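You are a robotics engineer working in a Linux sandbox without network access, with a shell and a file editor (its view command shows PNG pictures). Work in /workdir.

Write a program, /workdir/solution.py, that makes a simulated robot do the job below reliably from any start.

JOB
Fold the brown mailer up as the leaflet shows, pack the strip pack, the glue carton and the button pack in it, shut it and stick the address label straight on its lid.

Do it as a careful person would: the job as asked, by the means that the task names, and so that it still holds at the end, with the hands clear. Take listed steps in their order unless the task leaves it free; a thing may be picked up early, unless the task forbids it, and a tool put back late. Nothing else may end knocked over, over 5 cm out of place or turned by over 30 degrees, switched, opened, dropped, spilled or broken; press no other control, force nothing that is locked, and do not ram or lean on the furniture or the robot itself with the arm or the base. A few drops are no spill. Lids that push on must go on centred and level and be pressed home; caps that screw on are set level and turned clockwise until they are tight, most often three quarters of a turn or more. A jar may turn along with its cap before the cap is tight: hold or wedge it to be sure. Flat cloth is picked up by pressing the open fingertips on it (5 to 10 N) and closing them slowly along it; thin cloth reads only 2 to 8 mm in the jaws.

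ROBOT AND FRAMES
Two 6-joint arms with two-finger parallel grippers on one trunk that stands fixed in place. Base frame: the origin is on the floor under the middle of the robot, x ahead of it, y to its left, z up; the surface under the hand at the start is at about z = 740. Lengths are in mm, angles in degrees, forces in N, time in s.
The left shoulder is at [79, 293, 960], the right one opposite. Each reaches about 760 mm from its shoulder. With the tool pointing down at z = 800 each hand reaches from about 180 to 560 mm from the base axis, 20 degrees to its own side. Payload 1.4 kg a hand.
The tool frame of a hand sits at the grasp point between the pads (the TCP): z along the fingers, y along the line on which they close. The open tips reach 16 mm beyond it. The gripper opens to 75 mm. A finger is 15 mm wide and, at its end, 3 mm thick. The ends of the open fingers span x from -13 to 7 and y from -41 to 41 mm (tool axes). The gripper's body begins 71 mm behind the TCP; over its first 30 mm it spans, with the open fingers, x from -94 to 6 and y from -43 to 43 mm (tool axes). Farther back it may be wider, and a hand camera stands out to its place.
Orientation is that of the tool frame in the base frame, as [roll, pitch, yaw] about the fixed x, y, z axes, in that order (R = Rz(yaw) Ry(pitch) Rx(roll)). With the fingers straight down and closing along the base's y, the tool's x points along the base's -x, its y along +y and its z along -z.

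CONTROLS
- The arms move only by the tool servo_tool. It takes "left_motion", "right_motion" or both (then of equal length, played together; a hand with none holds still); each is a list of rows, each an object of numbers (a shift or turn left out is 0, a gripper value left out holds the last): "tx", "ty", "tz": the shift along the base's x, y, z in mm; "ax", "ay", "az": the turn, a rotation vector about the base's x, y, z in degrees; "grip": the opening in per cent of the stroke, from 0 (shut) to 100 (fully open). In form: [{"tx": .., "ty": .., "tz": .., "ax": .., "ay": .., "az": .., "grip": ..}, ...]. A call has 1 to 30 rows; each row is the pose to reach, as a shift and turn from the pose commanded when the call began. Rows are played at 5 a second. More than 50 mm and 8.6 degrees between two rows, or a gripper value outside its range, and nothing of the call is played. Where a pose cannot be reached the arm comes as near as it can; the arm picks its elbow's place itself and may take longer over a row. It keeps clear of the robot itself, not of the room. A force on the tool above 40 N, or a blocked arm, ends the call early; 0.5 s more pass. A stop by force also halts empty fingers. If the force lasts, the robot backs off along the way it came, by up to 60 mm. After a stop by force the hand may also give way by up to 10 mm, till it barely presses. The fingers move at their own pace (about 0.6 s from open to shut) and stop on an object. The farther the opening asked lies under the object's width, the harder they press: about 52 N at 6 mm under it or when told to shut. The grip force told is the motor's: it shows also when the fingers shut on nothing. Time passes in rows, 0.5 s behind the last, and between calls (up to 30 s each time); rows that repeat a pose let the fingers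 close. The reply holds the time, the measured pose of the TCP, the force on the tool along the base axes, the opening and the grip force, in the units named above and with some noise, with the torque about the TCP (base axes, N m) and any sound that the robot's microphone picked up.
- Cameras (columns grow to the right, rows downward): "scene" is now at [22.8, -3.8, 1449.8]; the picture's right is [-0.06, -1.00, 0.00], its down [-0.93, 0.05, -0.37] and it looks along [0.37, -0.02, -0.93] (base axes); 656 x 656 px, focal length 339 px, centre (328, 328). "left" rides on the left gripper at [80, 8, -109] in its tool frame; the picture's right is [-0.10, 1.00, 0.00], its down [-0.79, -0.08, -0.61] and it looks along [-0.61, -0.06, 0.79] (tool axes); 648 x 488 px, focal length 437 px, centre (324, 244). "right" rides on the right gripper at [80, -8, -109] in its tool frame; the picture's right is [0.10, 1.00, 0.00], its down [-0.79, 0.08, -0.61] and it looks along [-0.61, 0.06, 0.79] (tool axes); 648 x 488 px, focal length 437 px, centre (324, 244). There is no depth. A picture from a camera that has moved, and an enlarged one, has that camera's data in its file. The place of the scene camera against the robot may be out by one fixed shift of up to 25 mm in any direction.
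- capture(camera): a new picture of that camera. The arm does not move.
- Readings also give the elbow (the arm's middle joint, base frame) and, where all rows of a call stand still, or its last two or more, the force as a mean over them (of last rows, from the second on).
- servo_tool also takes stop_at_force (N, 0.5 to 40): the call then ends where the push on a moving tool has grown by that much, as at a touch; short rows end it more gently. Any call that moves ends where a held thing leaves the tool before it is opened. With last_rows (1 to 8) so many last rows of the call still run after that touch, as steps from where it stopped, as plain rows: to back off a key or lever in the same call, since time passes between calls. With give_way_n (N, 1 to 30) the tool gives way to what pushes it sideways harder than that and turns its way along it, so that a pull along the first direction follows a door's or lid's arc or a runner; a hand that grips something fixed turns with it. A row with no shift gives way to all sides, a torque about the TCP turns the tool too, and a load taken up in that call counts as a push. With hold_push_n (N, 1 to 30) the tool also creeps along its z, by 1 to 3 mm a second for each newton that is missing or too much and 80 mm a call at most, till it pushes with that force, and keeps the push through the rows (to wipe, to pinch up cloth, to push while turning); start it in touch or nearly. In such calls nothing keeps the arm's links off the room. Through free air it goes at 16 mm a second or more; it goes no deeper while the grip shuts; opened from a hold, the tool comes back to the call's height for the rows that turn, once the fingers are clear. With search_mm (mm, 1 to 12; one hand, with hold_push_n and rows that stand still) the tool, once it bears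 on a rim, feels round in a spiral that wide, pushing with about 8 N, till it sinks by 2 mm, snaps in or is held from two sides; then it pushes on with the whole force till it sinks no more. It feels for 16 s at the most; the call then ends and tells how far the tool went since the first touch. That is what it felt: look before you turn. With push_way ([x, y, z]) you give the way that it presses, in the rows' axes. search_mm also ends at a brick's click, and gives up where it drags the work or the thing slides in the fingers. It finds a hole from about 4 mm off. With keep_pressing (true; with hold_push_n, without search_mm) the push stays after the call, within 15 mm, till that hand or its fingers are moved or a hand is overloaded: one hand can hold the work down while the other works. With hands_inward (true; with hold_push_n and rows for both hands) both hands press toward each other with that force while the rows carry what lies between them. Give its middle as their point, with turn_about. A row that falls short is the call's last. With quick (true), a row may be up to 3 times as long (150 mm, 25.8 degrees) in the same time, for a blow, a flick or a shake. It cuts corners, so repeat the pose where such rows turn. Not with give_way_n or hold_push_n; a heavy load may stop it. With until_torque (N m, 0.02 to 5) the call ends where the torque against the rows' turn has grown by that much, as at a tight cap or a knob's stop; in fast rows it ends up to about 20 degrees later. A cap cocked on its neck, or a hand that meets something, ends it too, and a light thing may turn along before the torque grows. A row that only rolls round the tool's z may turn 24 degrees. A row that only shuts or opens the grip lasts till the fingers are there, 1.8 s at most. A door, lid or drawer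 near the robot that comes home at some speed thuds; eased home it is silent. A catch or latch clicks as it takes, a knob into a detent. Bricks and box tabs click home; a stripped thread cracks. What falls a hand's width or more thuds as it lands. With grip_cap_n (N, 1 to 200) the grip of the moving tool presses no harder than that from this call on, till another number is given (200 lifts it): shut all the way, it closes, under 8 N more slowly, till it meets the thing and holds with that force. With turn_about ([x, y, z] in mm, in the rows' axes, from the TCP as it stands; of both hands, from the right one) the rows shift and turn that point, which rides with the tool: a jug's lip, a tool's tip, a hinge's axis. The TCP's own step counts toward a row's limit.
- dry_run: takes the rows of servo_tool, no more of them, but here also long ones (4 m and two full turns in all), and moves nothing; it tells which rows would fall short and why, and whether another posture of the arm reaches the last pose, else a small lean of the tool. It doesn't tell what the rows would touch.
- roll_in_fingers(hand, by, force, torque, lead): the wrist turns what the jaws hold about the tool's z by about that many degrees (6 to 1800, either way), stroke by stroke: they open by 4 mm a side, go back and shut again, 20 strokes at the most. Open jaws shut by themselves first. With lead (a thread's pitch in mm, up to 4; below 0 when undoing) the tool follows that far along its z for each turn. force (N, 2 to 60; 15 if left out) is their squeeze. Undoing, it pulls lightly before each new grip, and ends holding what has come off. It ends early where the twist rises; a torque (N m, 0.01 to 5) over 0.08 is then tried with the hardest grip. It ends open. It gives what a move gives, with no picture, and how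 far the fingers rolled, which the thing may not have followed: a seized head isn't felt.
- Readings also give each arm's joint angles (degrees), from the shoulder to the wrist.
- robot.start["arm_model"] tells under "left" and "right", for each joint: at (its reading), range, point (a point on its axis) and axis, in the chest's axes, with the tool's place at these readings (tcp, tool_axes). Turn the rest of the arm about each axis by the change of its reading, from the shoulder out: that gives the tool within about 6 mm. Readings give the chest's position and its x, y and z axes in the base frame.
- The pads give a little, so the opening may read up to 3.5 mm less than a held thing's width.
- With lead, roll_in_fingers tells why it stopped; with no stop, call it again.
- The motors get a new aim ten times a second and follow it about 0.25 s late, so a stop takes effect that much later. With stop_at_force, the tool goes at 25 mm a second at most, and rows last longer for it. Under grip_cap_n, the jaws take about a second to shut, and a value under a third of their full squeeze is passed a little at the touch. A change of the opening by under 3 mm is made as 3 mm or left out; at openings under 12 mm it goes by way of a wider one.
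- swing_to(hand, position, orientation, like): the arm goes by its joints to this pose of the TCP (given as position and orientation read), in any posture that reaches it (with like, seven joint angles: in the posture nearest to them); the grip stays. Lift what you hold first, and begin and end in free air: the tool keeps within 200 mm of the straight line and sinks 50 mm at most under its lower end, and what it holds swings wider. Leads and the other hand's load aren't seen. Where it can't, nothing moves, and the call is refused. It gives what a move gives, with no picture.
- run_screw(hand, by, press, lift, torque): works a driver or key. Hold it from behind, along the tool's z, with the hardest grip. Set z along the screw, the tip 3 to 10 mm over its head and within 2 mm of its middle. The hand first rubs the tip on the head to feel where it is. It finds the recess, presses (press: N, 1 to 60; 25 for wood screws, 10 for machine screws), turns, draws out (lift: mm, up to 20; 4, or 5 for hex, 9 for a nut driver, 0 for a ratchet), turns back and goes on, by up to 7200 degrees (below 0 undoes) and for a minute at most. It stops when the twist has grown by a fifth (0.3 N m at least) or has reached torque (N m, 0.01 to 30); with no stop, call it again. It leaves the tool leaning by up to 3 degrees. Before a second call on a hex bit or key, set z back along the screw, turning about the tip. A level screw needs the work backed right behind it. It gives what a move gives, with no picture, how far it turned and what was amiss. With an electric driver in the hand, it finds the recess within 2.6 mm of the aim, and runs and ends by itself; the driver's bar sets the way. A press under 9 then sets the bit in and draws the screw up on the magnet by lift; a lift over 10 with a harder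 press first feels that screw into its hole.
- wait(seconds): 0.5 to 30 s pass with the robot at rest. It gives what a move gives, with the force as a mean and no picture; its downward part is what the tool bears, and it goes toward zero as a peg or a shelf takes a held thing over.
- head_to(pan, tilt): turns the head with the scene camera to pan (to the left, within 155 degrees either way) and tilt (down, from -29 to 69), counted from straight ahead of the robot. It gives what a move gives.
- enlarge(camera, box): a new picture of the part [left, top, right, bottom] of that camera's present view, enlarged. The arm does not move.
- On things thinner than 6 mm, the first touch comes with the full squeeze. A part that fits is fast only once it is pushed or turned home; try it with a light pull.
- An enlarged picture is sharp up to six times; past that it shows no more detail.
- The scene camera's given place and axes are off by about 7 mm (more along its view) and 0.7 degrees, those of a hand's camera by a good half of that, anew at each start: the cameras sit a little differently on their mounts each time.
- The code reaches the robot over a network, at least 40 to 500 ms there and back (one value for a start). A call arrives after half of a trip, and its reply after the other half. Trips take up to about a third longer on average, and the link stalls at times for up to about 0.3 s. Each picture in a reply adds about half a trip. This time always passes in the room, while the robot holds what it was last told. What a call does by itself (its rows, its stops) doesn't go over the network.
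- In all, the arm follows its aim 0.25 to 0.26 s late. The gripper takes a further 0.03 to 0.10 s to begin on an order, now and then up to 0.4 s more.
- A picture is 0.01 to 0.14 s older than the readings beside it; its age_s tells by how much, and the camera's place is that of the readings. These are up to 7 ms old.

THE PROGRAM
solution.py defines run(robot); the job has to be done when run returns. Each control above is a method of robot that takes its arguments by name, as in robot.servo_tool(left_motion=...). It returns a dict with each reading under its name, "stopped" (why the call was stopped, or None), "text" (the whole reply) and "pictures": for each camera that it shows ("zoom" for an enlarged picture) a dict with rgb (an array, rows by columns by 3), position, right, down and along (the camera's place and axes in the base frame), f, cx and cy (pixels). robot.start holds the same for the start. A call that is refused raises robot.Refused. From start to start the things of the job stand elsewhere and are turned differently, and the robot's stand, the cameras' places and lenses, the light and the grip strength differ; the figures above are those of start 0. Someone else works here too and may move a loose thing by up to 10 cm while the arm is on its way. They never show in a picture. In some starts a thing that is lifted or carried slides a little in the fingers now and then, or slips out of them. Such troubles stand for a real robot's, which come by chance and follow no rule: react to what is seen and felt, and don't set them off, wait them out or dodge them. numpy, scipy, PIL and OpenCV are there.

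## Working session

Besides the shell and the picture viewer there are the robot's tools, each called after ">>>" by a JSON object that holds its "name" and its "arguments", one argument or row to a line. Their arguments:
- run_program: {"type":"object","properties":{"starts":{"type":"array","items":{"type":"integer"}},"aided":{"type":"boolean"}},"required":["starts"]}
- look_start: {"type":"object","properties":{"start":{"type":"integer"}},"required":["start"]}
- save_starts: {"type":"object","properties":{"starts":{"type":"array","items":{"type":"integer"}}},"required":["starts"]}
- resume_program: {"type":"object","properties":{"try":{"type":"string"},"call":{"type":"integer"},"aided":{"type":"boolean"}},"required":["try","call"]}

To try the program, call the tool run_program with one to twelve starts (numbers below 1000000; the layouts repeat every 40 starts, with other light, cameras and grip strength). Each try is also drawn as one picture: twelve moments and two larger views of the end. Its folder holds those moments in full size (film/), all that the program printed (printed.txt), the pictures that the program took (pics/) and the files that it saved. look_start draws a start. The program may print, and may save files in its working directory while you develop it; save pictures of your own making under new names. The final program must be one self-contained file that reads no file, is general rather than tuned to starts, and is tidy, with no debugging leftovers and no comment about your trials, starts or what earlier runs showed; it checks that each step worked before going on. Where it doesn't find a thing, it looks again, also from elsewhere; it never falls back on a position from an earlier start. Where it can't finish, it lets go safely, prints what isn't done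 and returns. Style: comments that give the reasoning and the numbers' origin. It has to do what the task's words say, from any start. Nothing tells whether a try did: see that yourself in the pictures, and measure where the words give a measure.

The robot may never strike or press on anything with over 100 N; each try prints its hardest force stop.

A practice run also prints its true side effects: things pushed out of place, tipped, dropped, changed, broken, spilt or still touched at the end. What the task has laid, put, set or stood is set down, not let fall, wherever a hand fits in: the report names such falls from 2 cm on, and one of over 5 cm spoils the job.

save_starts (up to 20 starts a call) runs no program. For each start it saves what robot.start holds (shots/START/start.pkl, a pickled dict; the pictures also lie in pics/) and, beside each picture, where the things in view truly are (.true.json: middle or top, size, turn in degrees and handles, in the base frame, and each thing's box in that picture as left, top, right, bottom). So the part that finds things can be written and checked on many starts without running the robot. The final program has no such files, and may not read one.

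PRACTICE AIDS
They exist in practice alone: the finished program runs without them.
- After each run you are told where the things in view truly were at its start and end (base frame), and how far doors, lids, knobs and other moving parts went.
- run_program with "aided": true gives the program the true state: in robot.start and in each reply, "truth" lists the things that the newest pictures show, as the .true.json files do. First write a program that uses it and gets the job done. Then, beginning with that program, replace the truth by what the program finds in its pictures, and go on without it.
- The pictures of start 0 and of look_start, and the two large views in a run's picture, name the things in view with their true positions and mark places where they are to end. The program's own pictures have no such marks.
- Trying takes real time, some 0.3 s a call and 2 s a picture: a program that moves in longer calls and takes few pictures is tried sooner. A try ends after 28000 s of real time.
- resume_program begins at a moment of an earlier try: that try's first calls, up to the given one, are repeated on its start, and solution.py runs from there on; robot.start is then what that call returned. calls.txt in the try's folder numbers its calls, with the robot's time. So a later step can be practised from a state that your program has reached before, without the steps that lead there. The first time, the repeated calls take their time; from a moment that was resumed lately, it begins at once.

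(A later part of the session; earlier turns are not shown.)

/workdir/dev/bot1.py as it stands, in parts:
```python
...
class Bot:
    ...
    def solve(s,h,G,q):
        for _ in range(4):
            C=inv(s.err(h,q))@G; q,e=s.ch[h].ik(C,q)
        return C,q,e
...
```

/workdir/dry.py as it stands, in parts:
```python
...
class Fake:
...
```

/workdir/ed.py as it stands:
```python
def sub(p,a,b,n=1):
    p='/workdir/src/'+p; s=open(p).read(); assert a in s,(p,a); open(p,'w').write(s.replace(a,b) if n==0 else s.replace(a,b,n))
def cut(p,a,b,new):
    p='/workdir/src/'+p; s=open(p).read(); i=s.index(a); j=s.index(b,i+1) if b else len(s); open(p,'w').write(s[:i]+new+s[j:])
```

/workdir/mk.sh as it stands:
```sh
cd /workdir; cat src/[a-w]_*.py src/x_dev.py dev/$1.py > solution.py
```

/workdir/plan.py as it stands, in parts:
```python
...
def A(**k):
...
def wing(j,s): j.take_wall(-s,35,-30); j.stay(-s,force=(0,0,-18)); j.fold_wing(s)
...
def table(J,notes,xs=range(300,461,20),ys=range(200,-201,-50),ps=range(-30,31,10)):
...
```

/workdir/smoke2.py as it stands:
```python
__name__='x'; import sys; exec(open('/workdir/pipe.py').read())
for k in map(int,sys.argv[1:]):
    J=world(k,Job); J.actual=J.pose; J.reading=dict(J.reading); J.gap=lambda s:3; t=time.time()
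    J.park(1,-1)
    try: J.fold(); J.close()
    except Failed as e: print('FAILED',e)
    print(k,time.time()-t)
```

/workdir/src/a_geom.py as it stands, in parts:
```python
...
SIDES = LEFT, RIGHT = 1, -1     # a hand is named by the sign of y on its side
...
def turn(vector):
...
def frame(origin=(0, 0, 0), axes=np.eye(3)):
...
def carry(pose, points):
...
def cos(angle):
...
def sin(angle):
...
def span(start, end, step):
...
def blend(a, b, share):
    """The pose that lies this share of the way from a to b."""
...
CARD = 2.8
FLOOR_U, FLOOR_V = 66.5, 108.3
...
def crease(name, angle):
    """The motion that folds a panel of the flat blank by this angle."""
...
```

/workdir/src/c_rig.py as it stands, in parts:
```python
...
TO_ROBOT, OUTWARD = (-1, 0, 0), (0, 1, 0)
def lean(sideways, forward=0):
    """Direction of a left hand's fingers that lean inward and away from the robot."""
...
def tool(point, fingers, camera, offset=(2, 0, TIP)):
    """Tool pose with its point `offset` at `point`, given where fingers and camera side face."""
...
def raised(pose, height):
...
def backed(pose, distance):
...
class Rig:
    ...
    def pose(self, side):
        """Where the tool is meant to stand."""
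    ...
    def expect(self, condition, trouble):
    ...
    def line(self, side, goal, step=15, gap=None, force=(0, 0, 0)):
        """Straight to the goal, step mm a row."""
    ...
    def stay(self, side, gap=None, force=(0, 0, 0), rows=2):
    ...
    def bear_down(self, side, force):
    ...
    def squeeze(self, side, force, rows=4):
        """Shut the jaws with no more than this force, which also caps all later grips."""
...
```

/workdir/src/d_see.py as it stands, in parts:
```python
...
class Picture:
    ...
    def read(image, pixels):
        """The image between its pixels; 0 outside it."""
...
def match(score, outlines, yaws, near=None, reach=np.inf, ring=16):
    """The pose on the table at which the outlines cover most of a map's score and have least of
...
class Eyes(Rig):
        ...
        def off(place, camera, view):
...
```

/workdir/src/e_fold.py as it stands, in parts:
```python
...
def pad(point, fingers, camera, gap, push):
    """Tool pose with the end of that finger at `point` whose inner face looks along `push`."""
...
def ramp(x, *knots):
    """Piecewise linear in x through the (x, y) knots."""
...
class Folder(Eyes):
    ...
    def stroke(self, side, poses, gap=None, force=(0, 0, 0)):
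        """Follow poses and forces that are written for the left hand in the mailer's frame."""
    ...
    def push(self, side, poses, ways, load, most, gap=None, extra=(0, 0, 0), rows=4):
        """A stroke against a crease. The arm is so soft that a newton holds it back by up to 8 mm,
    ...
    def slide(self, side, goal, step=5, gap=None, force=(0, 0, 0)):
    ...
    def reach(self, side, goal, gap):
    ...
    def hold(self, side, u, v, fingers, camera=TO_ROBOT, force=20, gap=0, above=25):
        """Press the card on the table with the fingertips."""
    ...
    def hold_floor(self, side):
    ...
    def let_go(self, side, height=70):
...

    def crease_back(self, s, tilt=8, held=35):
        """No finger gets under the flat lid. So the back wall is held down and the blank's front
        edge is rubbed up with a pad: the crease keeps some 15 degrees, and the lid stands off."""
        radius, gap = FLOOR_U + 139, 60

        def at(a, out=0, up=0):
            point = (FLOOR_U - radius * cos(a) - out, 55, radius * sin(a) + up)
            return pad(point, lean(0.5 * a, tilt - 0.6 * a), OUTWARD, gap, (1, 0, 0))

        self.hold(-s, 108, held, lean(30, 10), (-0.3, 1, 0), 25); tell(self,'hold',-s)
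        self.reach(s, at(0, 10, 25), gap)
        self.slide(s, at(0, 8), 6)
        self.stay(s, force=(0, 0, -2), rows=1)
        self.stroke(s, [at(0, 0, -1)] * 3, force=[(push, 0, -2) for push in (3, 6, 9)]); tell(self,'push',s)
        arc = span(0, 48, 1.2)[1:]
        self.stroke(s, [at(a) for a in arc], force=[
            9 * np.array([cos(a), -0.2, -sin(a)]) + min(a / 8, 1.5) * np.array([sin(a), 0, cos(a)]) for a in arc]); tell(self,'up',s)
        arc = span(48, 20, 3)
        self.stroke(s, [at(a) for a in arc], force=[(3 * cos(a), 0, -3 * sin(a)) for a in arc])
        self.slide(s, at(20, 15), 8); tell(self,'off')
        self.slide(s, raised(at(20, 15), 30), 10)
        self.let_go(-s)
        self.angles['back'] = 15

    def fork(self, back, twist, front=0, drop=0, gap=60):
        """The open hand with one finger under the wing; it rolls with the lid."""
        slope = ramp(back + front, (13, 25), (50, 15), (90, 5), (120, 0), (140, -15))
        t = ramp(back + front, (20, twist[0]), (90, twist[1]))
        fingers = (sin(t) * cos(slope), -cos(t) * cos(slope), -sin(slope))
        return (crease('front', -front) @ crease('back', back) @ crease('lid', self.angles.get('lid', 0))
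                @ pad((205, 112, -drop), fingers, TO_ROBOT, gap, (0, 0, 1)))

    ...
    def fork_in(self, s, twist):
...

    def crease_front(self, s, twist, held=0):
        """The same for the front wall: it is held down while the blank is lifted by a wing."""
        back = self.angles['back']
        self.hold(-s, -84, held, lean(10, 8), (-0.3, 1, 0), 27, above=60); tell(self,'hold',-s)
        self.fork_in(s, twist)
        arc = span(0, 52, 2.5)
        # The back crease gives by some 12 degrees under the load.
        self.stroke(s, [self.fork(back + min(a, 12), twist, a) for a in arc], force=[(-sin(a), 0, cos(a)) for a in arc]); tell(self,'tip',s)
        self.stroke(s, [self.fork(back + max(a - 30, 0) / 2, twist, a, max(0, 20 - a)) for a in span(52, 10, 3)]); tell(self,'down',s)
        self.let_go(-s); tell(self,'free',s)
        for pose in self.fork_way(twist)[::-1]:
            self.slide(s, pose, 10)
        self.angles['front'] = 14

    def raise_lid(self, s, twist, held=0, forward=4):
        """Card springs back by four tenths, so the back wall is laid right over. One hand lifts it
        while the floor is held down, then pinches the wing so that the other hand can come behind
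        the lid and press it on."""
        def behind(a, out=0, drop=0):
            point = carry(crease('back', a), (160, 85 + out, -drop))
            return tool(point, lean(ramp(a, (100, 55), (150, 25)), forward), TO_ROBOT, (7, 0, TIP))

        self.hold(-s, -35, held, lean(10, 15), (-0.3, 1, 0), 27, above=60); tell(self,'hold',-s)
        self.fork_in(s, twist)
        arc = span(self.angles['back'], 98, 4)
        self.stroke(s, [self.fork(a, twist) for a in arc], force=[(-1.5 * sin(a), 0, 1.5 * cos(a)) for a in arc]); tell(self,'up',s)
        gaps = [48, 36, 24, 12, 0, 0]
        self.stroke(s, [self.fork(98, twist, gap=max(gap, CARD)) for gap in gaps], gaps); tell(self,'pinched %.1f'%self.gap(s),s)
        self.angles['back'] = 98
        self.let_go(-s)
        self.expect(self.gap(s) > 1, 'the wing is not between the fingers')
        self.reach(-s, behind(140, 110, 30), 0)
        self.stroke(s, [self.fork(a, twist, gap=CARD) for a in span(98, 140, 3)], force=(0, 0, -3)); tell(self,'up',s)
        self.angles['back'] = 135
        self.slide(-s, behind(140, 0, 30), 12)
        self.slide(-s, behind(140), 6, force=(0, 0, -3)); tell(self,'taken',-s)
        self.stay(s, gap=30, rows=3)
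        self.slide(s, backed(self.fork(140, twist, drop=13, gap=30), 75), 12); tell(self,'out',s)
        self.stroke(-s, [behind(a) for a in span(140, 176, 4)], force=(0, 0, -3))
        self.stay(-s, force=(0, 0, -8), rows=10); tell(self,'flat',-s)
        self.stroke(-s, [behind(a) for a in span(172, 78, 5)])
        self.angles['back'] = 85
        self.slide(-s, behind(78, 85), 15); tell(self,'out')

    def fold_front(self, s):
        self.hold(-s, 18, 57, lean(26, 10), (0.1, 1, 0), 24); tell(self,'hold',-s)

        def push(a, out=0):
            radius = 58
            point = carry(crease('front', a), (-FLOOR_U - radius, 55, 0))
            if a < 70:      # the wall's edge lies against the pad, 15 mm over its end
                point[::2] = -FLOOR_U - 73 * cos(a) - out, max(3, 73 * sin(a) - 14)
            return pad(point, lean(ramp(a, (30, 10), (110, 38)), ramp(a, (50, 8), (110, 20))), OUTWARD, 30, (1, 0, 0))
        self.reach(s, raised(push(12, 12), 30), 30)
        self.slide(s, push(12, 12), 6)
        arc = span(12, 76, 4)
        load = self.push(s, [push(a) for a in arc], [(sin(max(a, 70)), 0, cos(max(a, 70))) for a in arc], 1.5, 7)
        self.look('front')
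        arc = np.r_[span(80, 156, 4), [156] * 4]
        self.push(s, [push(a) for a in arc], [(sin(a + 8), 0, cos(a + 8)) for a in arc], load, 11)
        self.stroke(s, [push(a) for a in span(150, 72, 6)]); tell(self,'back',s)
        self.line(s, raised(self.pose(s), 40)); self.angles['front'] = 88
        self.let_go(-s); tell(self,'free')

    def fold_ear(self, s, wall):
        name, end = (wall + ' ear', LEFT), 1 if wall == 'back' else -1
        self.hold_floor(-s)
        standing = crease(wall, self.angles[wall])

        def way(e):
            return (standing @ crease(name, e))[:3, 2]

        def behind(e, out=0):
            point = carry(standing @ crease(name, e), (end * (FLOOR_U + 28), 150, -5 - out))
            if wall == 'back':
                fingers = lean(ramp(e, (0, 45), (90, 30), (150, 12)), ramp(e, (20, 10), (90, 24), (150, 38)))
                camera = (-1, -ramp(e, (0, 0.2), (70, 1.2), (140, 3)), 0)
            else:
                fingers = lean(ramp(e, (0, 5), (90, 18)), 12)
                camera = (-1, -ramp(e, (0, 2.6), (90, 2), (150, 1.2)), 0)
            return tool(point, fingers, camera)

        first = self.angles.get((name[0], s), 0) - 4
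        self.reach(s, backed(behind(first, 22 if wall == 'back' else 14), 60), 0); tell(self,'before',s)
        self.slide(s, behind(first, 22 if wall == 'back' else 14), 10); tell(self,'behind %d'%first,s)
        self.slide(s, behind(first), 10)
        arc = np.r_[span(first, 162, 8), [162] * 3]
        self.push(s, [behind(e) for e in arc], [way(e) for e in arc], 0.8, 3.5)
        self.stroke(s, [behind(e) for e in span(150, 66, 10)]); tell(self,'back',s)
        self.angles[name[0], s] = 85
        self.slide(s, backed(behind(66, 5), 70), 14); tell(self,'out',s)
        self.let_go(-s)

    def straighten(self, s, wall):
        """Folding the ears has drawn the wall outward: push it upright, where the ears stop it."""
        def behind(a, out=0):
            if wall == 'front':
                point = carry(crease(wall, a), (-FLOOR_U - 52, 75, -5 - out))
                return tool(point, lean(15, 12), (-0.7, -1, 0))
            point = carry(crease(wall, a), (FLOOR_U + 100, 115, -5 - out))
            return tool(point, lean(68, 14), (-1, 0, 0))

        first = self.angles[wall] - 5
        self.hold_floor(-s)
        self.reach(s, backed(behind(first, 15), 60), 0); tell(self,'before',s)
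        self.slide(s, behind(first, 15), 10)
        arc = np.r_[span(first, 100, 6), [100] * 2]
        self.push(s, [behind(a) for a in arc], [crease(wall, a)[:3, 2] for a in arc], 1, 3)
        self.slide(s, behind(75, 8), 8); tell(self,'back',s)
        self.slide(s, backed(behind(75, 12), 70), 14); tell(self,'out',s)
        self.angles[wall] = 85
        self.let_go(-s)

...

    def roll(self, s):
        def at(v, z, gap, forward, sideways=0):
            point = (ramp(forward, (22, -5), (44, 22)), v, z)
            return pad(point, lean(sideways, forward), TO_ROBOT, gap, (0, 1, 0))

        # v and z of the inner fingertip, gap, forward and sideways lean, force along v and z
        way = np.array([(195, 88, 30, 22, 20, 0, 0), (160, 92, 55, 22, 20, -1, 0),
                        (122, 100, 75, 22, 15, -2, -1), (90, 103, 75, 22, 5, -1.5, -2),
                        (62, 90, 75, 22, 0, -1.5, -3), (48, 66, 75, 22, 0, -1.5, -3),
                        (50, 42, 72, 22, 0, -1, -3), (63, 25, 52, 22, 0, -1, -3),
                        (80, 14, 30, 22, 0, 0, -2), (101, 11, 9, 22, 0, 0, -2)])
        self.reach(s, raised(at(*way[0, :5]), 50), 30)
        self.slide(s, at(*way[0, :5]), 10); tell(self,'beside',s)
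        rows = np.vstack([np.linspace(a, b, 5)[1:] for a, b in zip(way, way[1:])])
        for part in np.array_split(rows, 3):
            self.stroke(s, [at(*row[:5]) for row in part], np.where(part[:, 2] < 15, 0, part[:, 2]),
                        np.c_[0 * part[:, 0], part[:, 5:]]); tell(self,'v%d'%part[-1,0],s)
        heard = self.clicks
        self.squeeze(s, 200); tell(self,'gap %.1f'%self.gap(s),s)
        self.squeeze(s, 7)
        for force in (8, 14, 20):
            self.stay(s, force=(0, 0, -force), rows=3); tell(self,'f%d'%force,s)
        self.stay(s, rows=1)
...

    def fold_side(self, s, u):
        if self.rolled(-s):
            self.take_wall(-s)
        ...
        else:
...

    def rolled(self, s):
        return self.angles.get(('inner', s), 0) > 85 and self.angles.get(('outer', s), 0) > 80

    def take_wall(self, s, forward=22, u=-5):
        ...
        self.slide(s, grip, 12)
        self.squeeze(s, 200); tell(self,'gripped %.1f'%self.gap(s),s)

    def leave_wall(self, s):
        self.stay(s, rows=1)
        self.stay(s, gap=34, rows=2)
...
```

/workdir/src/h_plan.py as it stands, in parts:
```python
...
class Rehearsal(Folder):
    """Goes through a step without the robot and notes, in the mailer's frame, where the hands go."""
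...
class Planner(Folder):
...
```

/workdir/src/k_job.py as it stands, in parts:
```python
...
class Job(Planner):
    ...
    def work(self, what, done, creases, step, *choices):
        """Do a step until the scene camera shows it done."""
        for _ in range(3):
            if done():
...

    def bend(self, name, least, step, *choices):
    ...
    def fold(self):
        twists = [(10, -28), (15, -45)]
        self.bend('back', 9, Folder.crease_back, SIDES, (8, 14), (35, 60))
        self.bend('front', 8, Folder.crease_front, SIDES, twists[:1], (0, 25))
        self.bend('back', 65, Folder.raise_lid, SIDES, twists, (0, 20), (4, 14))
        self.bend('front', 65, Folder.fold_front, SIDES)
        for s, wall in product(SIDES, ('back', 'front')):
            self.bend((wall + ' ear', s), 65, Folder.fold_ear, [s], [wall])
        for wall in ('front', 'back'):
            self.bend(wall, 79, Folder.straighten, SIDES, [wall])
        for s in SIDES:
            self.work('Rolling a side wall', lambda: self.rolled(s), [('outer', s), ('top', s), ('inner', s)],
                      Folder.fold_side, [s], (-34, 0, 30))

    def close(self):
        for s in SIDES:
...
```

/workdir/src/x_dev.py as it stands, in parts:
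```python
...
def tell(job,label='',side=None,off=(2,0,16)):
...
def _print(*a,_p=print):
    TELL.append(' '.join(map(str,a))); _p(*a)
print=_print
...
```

```bash
cd /workdir && python3 - <<'E'
exec(open('ed.py').read())
cut('e_fold.py',"    def crease_back","    def fork(self",'''    def crease_back(self, s, tilt):
        """No finger gets under the flat lid. So the back wall is held down and the blank's front
        edge is rubbed up with a pad: the crease keeps some 15 degrees, and the lid stands off."""
        radius, gap = FLOOR_U + 139, 60

        def at(a, out=0, up=0):
            point = (FLOOR_U - radius * cos(a) - out, 55, radius * sin(a) + up)
            return pad(point, lean(0.5 * a, tilt - 0.6 * a), OUTWARD, gap, (1, 0, 0))

        self.hold(-s, 108, 35, lean(30, 10), (-0.3, 1, 0), 21); tell(self,'hold',-s)
        self.reach(s, at(0, 10, 25), gap)
        self.slide(s, at(0, 8), 6)
        self.stay(s, force=(0, 0, -4))
        # The push is aimed at the holder, lest the blank turn.
        self.stroke(s, [at(0, 0, -1)] * 3, force=[(push, -0.3 * push, -4) for push in (3, 6, 9)]); tell(self,'push',s)
        arc = span(0, 48, 1.5)[1:]
        for arc in np.array_split(arc,3): self.stroke(s, [at(a) for a in arc], force=[
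            9 * np.array([cos(a), -0.3, -sin(a)]) + min(a / 8, 1.5) * np.array([sin(a), 0, cos(a)]) for a in arc]); tell(self,'up',s)
        arc = span(48, 20, 3)
        self.stroke(s, [at(a) for a in arc], force=[(3 * cos(a), 0, -3 * sin(a)) for a in arc])
        self.slide(s, at(20, 15), 8); tell(self,'off')
        self.slide(s, raised(at(20, 15), 30), 10)
        self.let_go(-s)
        self.angles.update(back=15, tilt=15)

''')
cut('e_fold.py',"    def crease_front","    def raise_lid",'''    def crease_front(self, s, twist, held):
        """The same for the front wall: it is held down while the blank is lifted by a wing."""
        back = self.angles['back']
        self.hold(-s, -98, held, lean(10, 10), (-0.3, 1, 0), 22, above=75); tell(self,'hold',-s)
        self.fork_in(s, twist)
        arc = span(0, 72, 3)
        # The back crease gives by some 12 degrees under the load.
        self.stroke(s, [self.fork(back + min(a, 12), twist, a) for a in arc], force=[(-sin(a), 0, cos(a)) for a in arc]); tell(self,'tip',s)
        self.stroke(s, [self.fork(back + max(a - 48, 0) / 2, twist, a, max(0, 38 - a)) for a in span(72, 24, 4)]); tell(self,'down',s)
        # The lid sinks on to the finger as the holder leaves.
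        self.slide(s, backed(self.fork(back, twist, 24, 14), 70), 12); tell(self,'out',s)
        self.let_go(-s, 110); tell(self,'free',s)
        self.angles.update(front=32, tilt=back)

''')
sub('e_fold.py',"self.hold(-s, -35, held, lean(10, 15), (-0.3, 1, 0), 27, above=60)","self.hold(-s, -35, held, lean(10, 12), (-0.3, 1, 0), 22, above=75)")
cut('e_fold.py',"    def fold_front","    def fold_ear",'''    def fold_front(self, s, held, v):
        """The wall's edge rides on a pad until the wall is steeper than the finger; from there
        the fingertip pushes on its face."""
        def at(a, out=0):
            forward = ramp(a, (50, 8), (110, 20))
            down = max(a, 90 - forward)
            edge = carry(crease('front', a), (-139, v, 0))
            point = edge + min(17, edge[2] - 3) * np.array([cos(down), 0, -sin(down)]) - (out, 0, 0)
            return pad(point, lean(ramp(a, (30, 10), (110, 38)), forward), OUTWARD, gap(a), (1, 0, 0))

        def gap(a):
            return ramp(a, (30, 55), (60, 30))

        def way(a):
            """The force for one newton across the wall; friction cannot lift steeply."""
            aim = max(a + 5, 62)
            return np.array([sin(aim), -0.3 * sin(aim), cos(aim)]) / cos(aim - a)

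        first = self.angles['front']
        self.hold(-s, *held, lean(26, 10), (0.1, 1, 0), 19, above=75); tell(self,'hold',-s)
        self.reach(s, raised(at(first, 14), 30), gap(first))
        self.slide(s, at(first, 14), 6)
        self.stroke(s, [at(first)] * 2, force=[1.5 * way(first), 3 * way(first)]); tell(self,'push',s)
        arc = np.r_[span(first, 156, 4), [156] * 4]
        self.push(s, [at(a) for a in arc], [way(a) for a in arc], 3.5, 9, [gap(a) for a in arc])
        self.stroke(s, [at(a) for a in span(150, 72, 6)]); tell(self,'back',s)
        self.angles['front'] = 82
        self.line(s, raised(self.pose(s), 45))
        self.let_go(-s); tell(self,'free')

''')
cut('e_fold.py',"    def straighten","    def roll(",'''    def straighten_back(self, s):
        """Folding the ears has drawn the back wall outward: push it upright, where they stop it."""
        def behind(a, out=0):
            return tool(carry(crease('back', a), (FLOOR_U + 100, 115, -5 - out)), lean(68, 14), TO_ROBOT)

        first = self.angles['back'] - 5
        self.hold_floor(-s)
        self.reach(s, backed(behind(first, 15), 60), 0); tell(self,'before',s)
        self.slide(s, behind(first, 15), 10)
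        arc = np.r_[span(first, 100, 6), [100] * 2]
        self.push(s, [behind(a) for a in arc], [crease('back', a)[:3, 2] for a in arc], 1, 3)
        self.slide(s, behind(75, 8), 8); tell(self,'back',s)
        self.slide(s, backed(behind(75, 12), 70), 14); tell(self,'out',s)
        self.angles['back'] = 86
        self.let_go(-s)

    def front_grip(self, angle, v, sideways):
        return crease('front', angle) @ tool((-FLOOR_U - 45, v, CARD / 2), (cos(sideways), -sin(sideways), 0), OUTWARD)

    def take_front(self, s, how):
        """Pinch the front wall and set it upright."""
        grip = self.front_grip(self.angles['front'], *how)
        self.reach(s, raised(backed(grip, 20), 35), 40)
        self.slide(s, grip, 12)
        self.squeeze(s, 200); tell(self,'gripped %.1f'%self.gap(s),s)
        self.expect(1 < self.gap(s) < 4.5, 'the front wall is not between the fingers')
        self.slide(s, self.front_grip(89, *how), force=(0, 0, -3))
        self.angles['front'] = 88

    def raise_side(self, s, how, u, forward):
        """The other hand tips the box back, so that a finger gets under the side's three panels.
        They are raised until the walls stop them. A push across their end then breaks the first
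        crease of the narrow top, which must give before the second or the tabs miss their slots."""
        gap, (side, top) = 40, (('outer', LEFT), ('top', LEFT))

        def at(a, out=0):
            outer, steep = min(a, 90), min(a + 30, 85)
            edge = carry(crease(side, outer) @ crease(top, a - outer), (u, 258 + out, 0))
            point = edge - 30 * np.array([0, cos(max(a, steep)), sin(max(a, steep))])
            return pad(point, lean(90 - steep, ramp(a, (12, forward), (70, 22))), TO_ROBOT, gap, (0, -1, 0))

        grip, under = self.front_grip(89, *how), raised(at(12), -6)
        self.stroke(-s, [crease('back', -a) @ grip for a in (4, 8, 12, 15, 18)]); tell(self,'tipped',-s)
        self.angles['tilt'] = 18
        self.reach(s, frame((0, 42, 35)) @ under, gap)
        self.slide(s, frame((0, 42, 0)) @ under, 10)
        self.slide(s, under, 8); tell(self,'under',s)
        self.stroke(-s, [crease('back', -a) @ grip for a in (14, 10, 6, 3, 0)], force=(0, 0, -3))
        self.bear_down(-s, 16); tell(self,'down',-s)
        self.angles['tilt'] = 0
        for arc, load, most in ((span(12, 92, 5), 1.2, 3), (np.r_[span(97, 162, 6), 162], 3.2, 6)):
            self.push(s, [at(a) for a in arc], [(0, -sin(a), cos(a)) for a in arc], load, most)
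        eased = crease(side, -48) @ at(124)
        self.stroke(s, [blend(at(162), eased, share) for share in np.linspace(0, 1, 10)]); tell(self,'eased',s)
        self.slide(s, backed(eased, 50), 14); tell(self,'off',s)
        self.angles.update({('outer', s): 46, ('top', s): 36})

''')
cut('e_fold.py',"    def fold_side","    def rolled",'''    def fold_side(self, s, how, u, forward):
        self.take_front(-s, how)
        if self.angles.get(('outer', s), 0) < 30:
            self.raise_side(s, how, u, forward)
            self.look(('outer', s), ('top', s), ('inner', s))
        else:
            self.bear_down(-s, 16)
        self.roll(s)
        self.leave_wall(-s)

''')
sub('e_fold.py',"""        self.squeeze(s, 200); tell(self,'gripped %.1f'%self.gap(s),s)

    def leave_wall""","""        self.squeeze(s, 200); tell(self,'gripped %.1f'%self.gap(s),s)
        self.expect(6 < self.gap(s) < 12, 'the side wall is not between the fingers')

    def leave_wall""")
cut('k_job.py',"        twists =","    def close",'''        twists = [(10, -28), (15, -45)]
        self.bend('back', 9, Folder.crease_back, SIDES, (8,))
        self.bend('front', 12, Folder.crease_front, SIDES, twists, (0, 25))
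        self.bend('back', 65, Folder.raise_lid, SIDES, twists, (0, 20), (4, 14))
        self.bend('front', 65, Folder.fold_front, SIDES, [(18, 57), (10, 75)], (55, 72))
        for s, wall in product(SIDES, ('back', 'front')):
            self.bend((wall + ' ear', s), 65, Folder.fold_ear, [s], [wall])
        self.bend('back', 80, Folder.straighten_back, SIDES)
        for s in SIDES:
            self.work('Rolling a side wall', lambda: self.rolled(s), [('outer', s), ('top', s), ('inner', s)],
                      Folder.fold_side, [s], [(70, 15), (78, 28)], (-40,), (8, 20))

''')
sub('k_job.py',"for _ in range(3):","for _ in range(4):")
E
sh mk.sh f1; cat > tb.py <<'E'
exec(open('/workdir/pipe.py').read())
def tab(step,angles,*choices,**k):
    J=Planner(Fake()); J.angles=angles
    for v in product(*choices):
        print(v); table(J,Rehearsal(J,lambda r:step(r,*v)).notes,**dict(dict(xs=range(320,481,40)),**k))
E
python3 - <<'E' 2>&1 | cut -c1-200
__name__='x'; exec(open('/workdir/tb.py').read())
tab(Folder.crease_front,A(back=15),[1],[(10,-28),(15,-45)],[0,25],xs=range(320,381,30))
tab(Folder.fold_front,A(back=86,front=32),[1],[(18,57),(10,75)],(55,72))
tab(Folder.fold_side,A(back=86,front=72,ears=83),[1],[(70,15),(78,28)],[-40],(8,20))
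E
```

```text
(1, (10, -28), 0)
       -30       -20       -10        0         10        20        30    21 3.0s best 45 [380.  50.] 30.0 {}
380          |         |    254  |   457655| 14577666|045777777|457988876
350          |         |    000..|  0221110|  2111111| 22222111|233333322
320          |         |         |         |         |         | ..      
(1, (10, -28), 25)
       -30       -20       -10        0         10        20        30    21 2.7s best 55 [380.   0.] 30.0 {}
380          |         |    243  |   456554| 14587777|045799888|457999877
350          |         |    .....|  0211100|  2222221| 44333333|245555434
320          |         |         |         |         | ....... | 00000. .
(1, (15, -45), 0)
       -30       -20       -10        0         10        20        30    21 2.1s best 45 [380.  50.] 30.0 {}
380          |         |    2543 |   567655| 05677666|155877776|557985333
350          |         |    000..|  .221110| 02111111| 22222111|433331  1
320          |         |         |         |         |         |...      
(1, (15, -45), 25)
       -30       -20       -10        0         10        20        30    21 2.6s best 54 [380.  50.] 30.0 {}
380          |         |    2432 |   566554| 05687777|155899888|557995334
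350          |         |    .....|  .211100| 02222221| 44333333|555551  1
320          |         |         |         |         | ....... |00000    
(1, (18, 57), 55)
       -30       -20       -10        0         10        20        30    13 2.2s best -3 [ 360. -150.] -30.0 {'wrist': 18, 'arm': -3, 'commanded arm': -3}
480    ......|  .......| ....... | ......  | .....   |  ....   |   .     
440    ......|  ...... |.......  |......   |.....    | ....    |  ..     
400    ......|  ...... |......   |.....    |.....    |....     | ..      
360    ..... |  .....  | .....   |.....    |....     |....     |         
320     .... |         |         |         |         |         |         
(1, (18, 57), 72)
       -30       -20       -10        0         10        20        30    13 2.2s best 5 [480. -50.] -10.0 {'wrist': 6, 'arm': 5, 'commanded arm': 16}
480    .11111|  1111100| 111110..| 1110....| 00..... |  .....  |   ..    
440    011111|  1111110| 111110..|111100.. |0100...  | .....   |  ...    
400    111111|  111111.| 111110. |111110.  |1110..   |00...    | ....    
360    011110|  111110.| 111110. |111110.  |11110.   |.....    |         
320    ......|         |         |         |         |         |         
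(1, (10, 75), 55)
       -30       -20       -10        0         10        20        30    13 2.2s best 1 [ 360. -150.] -30.0 {'arm': 1, 'commanded arm': 10}
480    000000|  0000000|00000000.|0000000. | 00000.  |  000..  |  ...    
440    000000|  000000.|0000000..|000000.  |00000.   | 000..   | 00..    
400    000000|  000000.|0000000. |000000.  |00000.   |0000.    |000.     
360    .00000|  000000.| 000000. |00000..  |0000..   |.....    |         
320    ......|         |         |         |         |         |         
(1, (10, 75), 72)
       -30       -20       -10        0         10        20        30    13 2.3s best 15 [440. 100.] -20.0 {'joints': 16, 'arm': 15}
480    .33332|  2333321|.33332110|33321100.| 211000..|  000... |  ...0   
440    033332|  3333321| 33332110|33332100.|3221000..| 1000... | 00...   
400    133333|  3333321| 33333210|33332100.|3321100..|211000.. |0000...  
360    233333|  3333321| 33333210|33333210.|1111100..|........ |         
320    ......|         |         |         |         |         |         
(1, (70, 15), -40, 8)
       -30       -20       -10        0         10        20        30    37 0.5s best -10 [320. 200.] 10.0 {'joints': 13, 'plate': -30, 'wrist': -10, 'commanded plate': -32, 'arm': -1, 'commanded arm
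(1, (70, 15), -40, 20)
       -30       -20       -10        0         10        20        30    37 0.6s best -10 [320. 200.] 10.0 {'joints': 13, 'plate': -30, 'wrist': -10, 'commanded plate': -32, 'arm': -1, 'commanded arm
(1, (78, 28), -40, 8)
       -30       -20       -10        0         10        20        30    36 4.0s best 27 [400.  50.] -10.0 {}
480          |         |    4433 |  544333 |  333333 |    010  |         
440          |      34 |   45543.| 35543332| 4433332 |  11111  |         
400          |    15543|  2555433| 55543332|11111111 |         |         
360          |   ......| .3333332|111111111|         |         |         
(1, (78, 28), -40, 20)
       -30       -20       -10        0         10        20        30    36 3.6s best 27 [400.  50.] -10.0 {}
480          |      5  |   55433 | 5544333 |  333333 |    010  |         
440          |    3554 |  455543.|155543332| 4433332 |  .....  |         
400       111|   255543| 05555433|355543332|11111111 |         |         
360          |  .......| 33333332|111111111|         |         |         
```

```bash
cd /workdir && python3 - <<'E'
exec(open('ed.py').read())
sub('e_fold.py',"self.hold(-s, -98, held, lean(10, 10)","self.hold(-s, -98, held, lean(10, 3)")
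sub('k_job.py',"[(18, 57), (10, 75)], (55, 72))","[(18, 57), (10, 75)], [72])")
sub('k_job.py',"[(70, 15), (78, 28)]","[(78, 28)]")
sub('k_job.py',"SIDES, twists, (0, 25))","SIDES, twists[:1], (0, 25))")
sub('x_dev.py',"TELL.append(' '.join(map(str,a))); _p(*a)","TELL.append(' '.join(map(str,a))); str(a[0]).startswith(('   ','==')) or _p(*a)")
E
sh mk.sh f1; cat > tl.py <<'E'
import sys,glob
# tl.py RUN_startS [t0 t1]: summary lines, or all lines between two times
import re
L=open(glob.glob('/workdir/runs/%s/tell.txt'%sys.argv[1])[0]).read().split('\n')
if len(sys.argv)==2: print('\n'.join(l[:150] for l in L if not re.match(r'\d|   spots|   leg|  !!',l)))
else:
    t=0
    for l in L:
        m=re.match(r'[ =!]*(\d+)',l); t=int(m[1]) if m else t
        if int(sys.argv[2])<=t<=int(sys.argv[3]): print(l[:140])
E
python3 smoke2.py 10 2>&1 | tail -30
```

```text
Rolling a side wall: the side wall is not between the fingers
Rolling a side wall: the side wall is not between the fingers
Rolling a side wall: the side wall is not between the fingers
Rolling a side wall: the side wall is not between the fingers
FAILED Rolling a side wall did not work
10 144.78893280029297
```

>>> {"name": "run_program", "arguments": {
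  "starts": [36,10,26],
  "aided": true
}}

```text
start 36: the program ran to its end; ended at 1196 s after 451 calls; force stops 0; side effects: ml box right front ear is still touched; picture: runs/073_start36/film.png
truly, at the start (base frame, mm): brown mailer middle [365.0, -1.0, 741.0], turned -83.0 degrees; strip pack middle [617.0, 342.0, 757.0], turned -90.0 degrees; brown mailer inside top [369.0, 0.0, 743.0], turned -83.0 degrees; glue carton middle [542.0, 343.0, 757.0], turned -90.0 degrees; button pack middle [467.0, 343.0, 757.0], turned -90.0 degrees; address label middle [374.0, -343.0, 815.0], turned -82.0 degrees; brown mailer right front ear middle [280.0, -147.0, 741.0], turned to -0.0 degrees (shut 90.0, open 0.0); brown mailer right outer wall middle [382.0, -145.0, 741.0], turned to 0.0 degrees (shut 90.0, open 0.0); brown mailer front wall middle [263.0, -13.0, 741.0], turned to 0.0 degrees (shut 90.0, open 0.0); brown mailer right wall top middle [387.0, -184.0, 741.0], turned to 0.0 degrees (shut 90.0, open 0.0); brown mailer right inner wall middle [391.0, -223.0, 741.0], turned to 0.0 degrees (shut 90.0, open 0.0); brown mailer right back ear middle [482.0, -123.0, 741.0], turned to 0.0 degrees (shut 90.0, open 0.0); brown mailer back wall middle [467.0, 11.0, 741.0], turned to -0.0 degrees (shut 90.0, open 0.0); brown mailer left front ear middle [248.0, 121.0, 741.0], turned to -0.0 degrees (shut 90.0, open 0.0); label feeder middle [406.0, -338.0, 777.0], turned -82.0 degrees; brown mailer left outer wall middle [348.0, 143.0, 741.0], turned to 0.0 degrees (shut 90.0, open 0.0)
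truly, at the end (base frame, mm): brown mailer middle [290.0, 310.0, 744.0], turned -148.0 degrees; strip pack middle [617.0, 342.0, 757.0], turned -90.0 degrees; brown mailer inside top [292.0, 307.0, 746.0], turned -148.0 degrees; glue carton middle [542.0, 343.0, 757.0], turned -90.0 degrees; button pack middle [467.0, 343.0, 757.0], turned -90.0 degrees; address label middle [374.0, -343.0, 815.0], turned -82.0 degrees; brown mailer left inner wall middle [406.0, 382.0, 832.0], turned to 63.8 degrees (shut 90.0, open 0.0); brown mailer left front ear middle [359.0, 403.0, 781.0], turned to 87.2 degrees (shut 90.0, open 0.0); brown mailer lid middle [336.0, 242.0, 881.0], turned to 1.0 degrees (shut 90.0, open 0.0); brown mailer left lid wing middle [442.0, 307.0, 879.0], turned to -0.6 degrees (shut 90.0, open 0.0); brown mailer tuck flap middle [343.0, 235.0, 979.0], turned to -0.4 degrees (shut 90.0, open 0.0); brown mailer front wall middle [252.0, 372.0, 780.0], turned to 80.3 degrees (shut 90.0, open 0.0); brown mailer left wall top middle [424.0, 393.0, 800.0], turned to 14.2 degrees (shut 90.0, open 0.0); brown mailer left outer wall middle [402.0, 379.0, 769.0], turned to 51.1 degrees (shut 90.0, open 0.0); brown mailer left back ear middle [403.0, 332.0, 780.0], turned to 86.1 degrees (shut 90.0, open 0.0); label feeder middle [406.0, -339.0, 777.0], turned -82.0 degrees
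truly, parts that move: brown mailer right front ear turns from 90 (shut) to 0 (open) degrees: -0 at the start, -1.2 to 163.9 on the way, 70 at the end; brown mailer right outer wall turns from 90 (shut) to 0 (open) degrees: 0 at the start, -0.8 to 10.1 on the way, -0.8 at the end; brown mailer front wall turns from 90 (shut) to 0 (open) degrees: 0 at the start, 0 to 130.2 on the way, 80.3 at the end; brown mailer right wall top turns from 90 (shut) to 0 (open) degrees: 0 at the start, -0.1 to 2.6 on the way, 2.6 at the end; brown mailer right inner wall turns from 90 (shut) to 0 (open) degrees: 0 at the start, -0.1 to 0.1 on the way, -0 at the end; brown mailer right back ear turns from 90 (shut) to 0 (open) degrees: 0 at the start, -14.5 to 156.5 on the way, 76.7 at the end; brown mailer back wall turns from 90 (shut) to 0 (open) degrees: -0 at the start, -0 to 149.8 on the way, 83.1 at the end; brown mailer left front ear turns from 90 (shut) to 0 (open) degrees: -0 at the start, -0 to 160.2 on the way, 87.2 at the end
Folding ('front ear', 1): the left arm cannot reach its work
Rolling a side wall: an arm was stopped on its way
Rolling a side wall: the hands cannot reach the mailer to slide it
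Rolling a side wall: the hands cannot reach the mailer to slide it
FAILED Failed('Rolling a side wall did not work') [1613, 1495, 1475, 398]
cpu 196

start 10: the program ran to its end; ended at 321 s after 136 calls; force stops 1, the hardest at 44 N; side effects: none; picture: runs/073_start10/film.png
truly, at the start (base frame, mm): brown mailer middle [304.0, -31.0, 741.0], turned -120.0 degrees; strip pack middle [358.0, 313.0, 757.0], turned 119.0 degrees; brown mailer inside top [308.0, -33.0, 743.0], turned -120.0 degrees; glue carton middle [424.0, 349.0, 757.0], turned 119.0 degrees; button pack middle [490.0, 385.0, 757.0], turned 119.0 degrees; address label middle [395.0, -405.0, 815.0], turned -77.0 degrees; brown mailer back wall middle [394.0, -83.0, 741.0], turned to -0.0 degrees (shut 90.0, open 0.0); brown mailer right back ear middle [324.0, -199.0, 741.0], turned to 0.0 degrees (shut 90.0, open 0.0); brown mailer right outer wall middle [231.0, -156.0, 741.0], turned to 0.0 degrees (shut 90.0, open 0.0); brown mailer front wall middle [216.0, 21.0, 741.0], turned to 0.0 degrees (shut 90.0, open 0.0); brown mailer right wall top middle [211.0, -191.0, 741.0], turned to 0.0 degrees (shut 90.0, open 0.0); brown mailer lid middle [481.0, -134.0, 741.0], turned to 0.0 degrees (shut 90.0, open 0.0); brown mailer left back ear middle [460.0, 34.0, 741.0], turned to 0.0 degrees (shut 90.0, open 0.0); brown mailer left outer wall middle [377.0, 94.0, 741.0], turned to 0.0 degrees (shut 90.0, open 0.0); brown mailer right lid wing middle [419.0, -242.0, 741.0], turned to 0.0 degrees (shut 90.0, open 0.0); brown mailer right inner wall middle [192.0, -225.0, 741.0], turned to 0.0 degrees (shut 90.0, open 0.0)
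truly, at the end (base frame, mm): brown mailer middle [339.0, -71.0, 742.0], turned -108.0 degrees; strip pack middle [358.0, 313.0, 757.0], turned 119.0 degrees; brown mailer inside top [343.0, -72.0, 743.0], turned -108.0 degrees; glue carton middle [424.0, 349.0, 757.0], turned 119.0 degrees; button pack middle [490.0, 385.0, 757.0], turned 119.0 degrees; address label middle [395.0, -405.0, 815.0], turned -77.0 degrees; label feeder middle [427.0, -397.0, 777.0], turned -77.0 degrees; order picking board middle [424.0, 349.0, 744.0], turned 119.0 degrees; brown mailer right inner wall middle [270.0, -284.0, 742.0], turned to 0.3 degrees (shut 90.0, open 0.0); brown mailer right wall top middle [282.0, -246.0, 742.0], turned to -0.3 degrees (shut 90.0, open 0.0); brown mailer right back ear middle [394.0, -230.0, 742.0], turned to 0.1 degrees (shut 90.0, open 0.0); brown mailer right outer wall middle [294.0, -209.0, 742.0], turned to 0.0 degrees (shut 90.0, open 0.0); brown mailer right lid wing middle [496.0, -252.0, 742.0], turned to 0.3 degrees (shut 90.0, open 0.0); brown mailer right front ear middle [200.0, -168.0, 742.0], turned to 0.1 degrees (shut 90.0, open 0.0); brown mailer left inner wall middle [408.0, 143.0, 742.0], turned to 0.0 degrees (shut 90.0, open 0.0); brown mailer left wall top middle [395.0, 105.0, 742.0], turned to 0.6 degrees (shut 90.0, open 0.0)
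truly, parts that move: brown mailer back wall turns from 90 (shut) to 0 (open) degrees: -0 at the start, -0 to -0 on the way, -0 at the end; brown mailer right back ear turns from 90 (shut) to 0 (open) degrees: 0 at the start, -0.2 to 0.3 on the way, 0.1 at the end; brown mailer right outer wall turns from 90 (shut) to 0 (open) degrees: 0 at the start, 0 to 0.2 on the way, 0 at the end; brown mailer front wall turns from 90 (shut) to 0 (open) degrees: 0 at the start, 0 to 0.2 on the way, 0.1 at the end; brown mailer right wall top turns from 90 (shut) to 0 (open) degrees: 0 at the start, -0.4 to 0 on the way, -0.3 at the end; brown mailer lid turns from 90 (shut) to 0 (open) degrees: 0 at the start, 0 to 0.3 on the way, 0 at the end; brown mailer left back ear turns from 90 (shut) to 0 (open) degrees: 0 at the start, 0 to 0.5 on the way, 0.5 at the end; brown mailer left outer wall turns from 90 (shut) to 0 (open) degrees: 0 at the start, -0.1 to 0.1 on the way, 0 at the end
Folding back: an arm was stopped on its way
While backing away: an arm was stopped on its way
Folding back: an arm was stopped on its way
Folding back: an arm was stopped on its way
Folding back: an arm was stopped on its way
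While backing away: an arm was stopped on its way
FAILED Failed('Folding back did not work') [1613, 1487, 1478, 1475, 398]
cpu 77

start 26: the program ran to its end; ended at 360 s after 155 calls; force stops 0; side effects: none; picture: runs/073_start26/film.png
truly, at the start (base frame, mm): brown mailer middle [402.0, -27.0, 741.0], turned -82.0 degrees; strip pack middle [499.0, 483.0, 757.0], turned -48.0 degrees; brown mailer inside top [406.0, -26.0, 743.0], turned -82.0 degrees; glue carton middle [443.0, 433.0, 757.0], turned -48.0 degrees; button pack middle [387.0, 383.0, 757.0], turned -48.0 degrees; address label middle [453.0, -378.0, 815.0], turned -56.0 degrees; label feeder middle [480.0, -359.0, 777.0], turned -56.0 degrees; brown mailer right inner wall middle [434.0, -249.0, 741.0], turned to 0.0 degrees (shut 90.0, open 0.0); brown mailer right front ear middle [321.0, -175.0, 741.0], turned to -0.0 degrees (shut 90.0, open 0.0); brown mailer right wall top middle [429.0, -210.0, 741.0], turned to 0.0 degrees (shut 90.0, open 0.0); brown mailer right outer wall middle [423.0, -170.0, 741.0], turned to 0.0 degrees (shut 90.0, open 0.0); order picking board middle [443.0, 433.0, 744.0], turned -48.0 degrees; brown mailer right back ear middle [522.0, -146.0, 741.0], turned to 0.0 degrees (shut 90.0, open 0.0); brown mailer front wall middle [301.0, -41.0, 741.0], turned to 0.0 degrees (shut 90.0, open 0.0)
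truly, at the end (base frame, mm): brown mailer middle [363.0, 4.0, 742.0], turned -74.0 degrees; strip pack middle [499.0, 483.0, 757.0], turned -48.0 degrees; brown mailer inside top [367.0, 6.0, 743.0], turned -74.0 degrees; glue carton middle [443.0, 433.0, 757.0], turned -48.0 degrees; button pack middle [387.0, 383.0, 757.0], turned -48.0 degrees; address label middle [453.0, -378.0, 815.0], turned -56.0 degrees; label feeder middle [480.0, -359.0, 777.0], turned -56.0 degrees; order picking board middle [443.0, 433.0, 744.0], turned -48.0 degrees; brown mailer left inner wall middle [302.0, 220.0, 742.0], turned to -0.0 degrees (shut 90.0, open 0.0); brown mailer right inner wall middle [424.0, -211.0, 742.0], turned to 0.0 degrees (shut 90.0, open 0.0); brown mailer left wall top middle [313.0, 182.0, 742.0], turned to 0.2 degrees (shut 90.0, open 0.0); brown mailer right wall top middle [414.0, -173.0, 742.0], turned to -0.0 degrees (shut 90.0, open 0.0); brown mailer right front ear middle [302.0, -153.0, 742.0], turned to -0.1 degrees (shut 90.0, open 0.0); brown mailer left outer wall middle [324.0, 144.0, 742.0], turned to 0.0 degrees (shut 90.0, open 0.0); brown mailer left back ear middle [424.0, 162.0, 742.0], turned to 0.1 degrees (shut 90.0, open 0.0); brown mailer right outer wall middle [403.0, -135.0, 742.0], turned to 0.0 degrees (shut 90.0, open 0.0)
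truly, parts that move: brown mailer right inner wall turns from 90 (shut) to 0 (open) degrees: 0 at the start, 0 to 0 on the way, 0 at the end; brown mailer right front ear turns from 90 (shut) to 0 (open) degrees: -0 at the start, -0.2 to -0 on the way, -0.1 at the end; brown mailer right wall top turns from 90 (shut) to 0 (open) degrees: 0 at the start, 0 to 0 on the way, -0 at the end; brown mailer right outer wall turns from 90 (shut) to 0 (open) degrees: 0 at the start, 0 to 0.9 on the way, 0 at the end; brown mailer right back ear turns from 90 (shut) to 0 (open) degrees: 0 at the start, 0 to 0 on the way, 0 at the end; brown mailer front wall turns from 90 (shut) to 0 (open) degrees: 0 at the start, -0.5 to 6 on the way, -0.5 at the end; brown mailer left back ear turns from 90 (shut) to 0 (open) degrees: 0 at the start, 0 to 0.1 on the way, 0.1 at the end; brown mailer left lid wing turns from 90 (shut) to 0 (open) degrees: 0 at the start, 0 to 0.2 on the way, 0.2 at the end
FAILED Failed('Folding back did not work') [1613, 1487, 1478, 1475, 398]
cpu 74
```

```bash
cd /workdir; python3 tl.py 073_start10 100 400 | cut -c1-260 | head -30; grep -A1 "stopped on" runs/073_start10/tell.txt | grep "^   " | cut -c1-330; echo; python3 tl.py 073_start26 170 300
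```

```text
   130 [307.7 -26.7 -30.1]  
   spots [-30.  220.    2.8 105.  -60.    2.8] 34
   185 [349.4 -55.7 -13.2]  
   leg [347.7 -56.7 -10.1] [349.4 -55.7 -13.2]
== 185.0 Folding back (1, 8) (-12, 7)
191 hold [-11.   -3.1  -4.9] F26 box[346.  -60.1 -12.9   0. ]
Folding back: an arm was stopped on its way
    197.0  [[0, 5, 2, -5, 1, -1], [0, 7, 4, 8, 3, -1], [-2, 6, 4], [-1, -1, 26]] ["left hand out of reach, approached as far as the arm can:
While backing away: an arm was stopped on its way
   209 [317.5 -73.2 -15.5] back=0 
   spots [ -30.   150.     2.8    0.  -150.     2.8] 34
Folding back: an arm was stopped on its way
    225.9  [[-1, 3, 3, -2, -2, 0], [3, -13, -4, -1, -5, -10], [-1, 0, 19], [1, 1, 14]] ["right hand out of reach, approached as far as the a
   239 [317.5 -73.4 -16.1] back=-0 
   spots [ -30.   150.     2.8  105.  -150.     2.8] 34
   273 [337.4 -67.4 -18.2]  
   leg [347.5 -58.4 -16.1] [337.4 -67.4 -18.2]
== 273.2 Folding back (1, 8) (-16, 10)
280 hold [-8.3 -2.  -7.5] F30 box[337.6 -69.7 -18.    0. ]
Folding back: an arm was stopped on its way
    284.4 stopped in row 19 (left hand): the arm was blocked (arm near the robot's bo [[9, 2, -1, -2, 1, -2], [0, 8, 3, 12, 4, -1], [3, -2, 
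   298 [341.4 -65.4 -18.2] back=0 
== 298.1 Folding back (1, 8) (7,)
305 hold [-16.5 -10.7  -8. ] F36
Folding back: an arm was stopped on its way
    309.6  [[2, 4, -1, -2, 2, -2], [0, 7, 4, 6, 3, -1], [-2, 6, 2], [-5, -1, 36]] ["left hand out of reach, approached as far as the arm can
While backing away: an arm was stopped on its way
   321 [342.4 -66.4 -18.2] back=-0 
FAILED Failed('Folding back did not work') [1613, 1487, 1478, 1475, 398]
    197.0  [[0, 5, 2, -5, 1, -1], [0, 7, 4, 8, 3, -1], [-2, 6, 4], [-1, -1, 26]] ["left hand out of reach, approached as far as the arm can: row 1 (row 1: the arm would meet the robot's body; short by 14.0 mm and 2.0 degrees)"]
   209 [317.5 -73.2 -15.5] back=0 
    225.9  [[-1, 3, 3, -2, -2, 0], [3, -13, -4, -1, -5, -10], [-1, 0, 19], [1, 1, 14]] ["right hand out of reach, approached as far as the arm can: row 13 (row 13: the arm would meet the robot's body; short by 20.0 mm and 7.0 degrees)"]
    284.4 stopped in row 19 (left hand): the arm was blocked (arm near the robot's bo [[9, 2, -1, -2, 1, -2], [0, 8, 3, 12, 4, -1], [3, -2, -3], [-2, -1, 6]] ["left hand out of reach, approached as far as the arm can: row 19 (row 19: the arm would meet the robot's body; short by 4.0 mm and 1.0 degrees)"]
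    309.6  [[2, 4, -1, -2, 2, -2], [0, 7, 4, 6, 3, -1], [-2, 6, 2], [-5, -1, 36]] ["left hand out of reach, approached as far as the arm can: row 19 (row 19: the arm would meet the robot's body; short by 9.0 mm and 2.0 degrees)"]
   321 [342.4 -66.4 -18.2] back=-0 

   204 [367.1   5.9  15. ]  
   leg [367.1   2.8  15.7] [367.1   5.9  15. ]
== 204.5 Folding back (-1, 8) (14, 17)
210 hold [-7.2  5.2 -4.6] F26 box[362.1   5.9  15.7   0. ]
219 push [ 2.3  1.4 -0.1] F22
222 up [ 2.5  1.4 -5.8] F22 box[364.    6.4  15.5  12. ] back=12 front=6
225 up [70.  21.2  3.7] F23 box[362.    5.6  15.5   0. ] back=0 front=-0
227 up [ 58.5  12.5 -14.4] F24
231 off  F26
   243 [367.4   5.6  14.7] back=0 
== 242.7 Folding back (-1, 8) (16,)
250 hold [-8.8  4.7 -6.1] F26
259 push [3.2 1.2 0.1] F24
262 up [ 8.3  4.6 -5.4] F26
264 up [71.1 22.   4.1] F23
267 up [ 59.4  12.4 -13.8] F24
271 off  F26
   282 [368.1   5.3  14.9] back=0 
== 282.2 Folding back (-1, 8) (17,)
290 hold [-8.3  3.8 -4.8] F25 box[363.    5.2  15.6   0. ]
298 push [3.  2.3 0.3] F22
```

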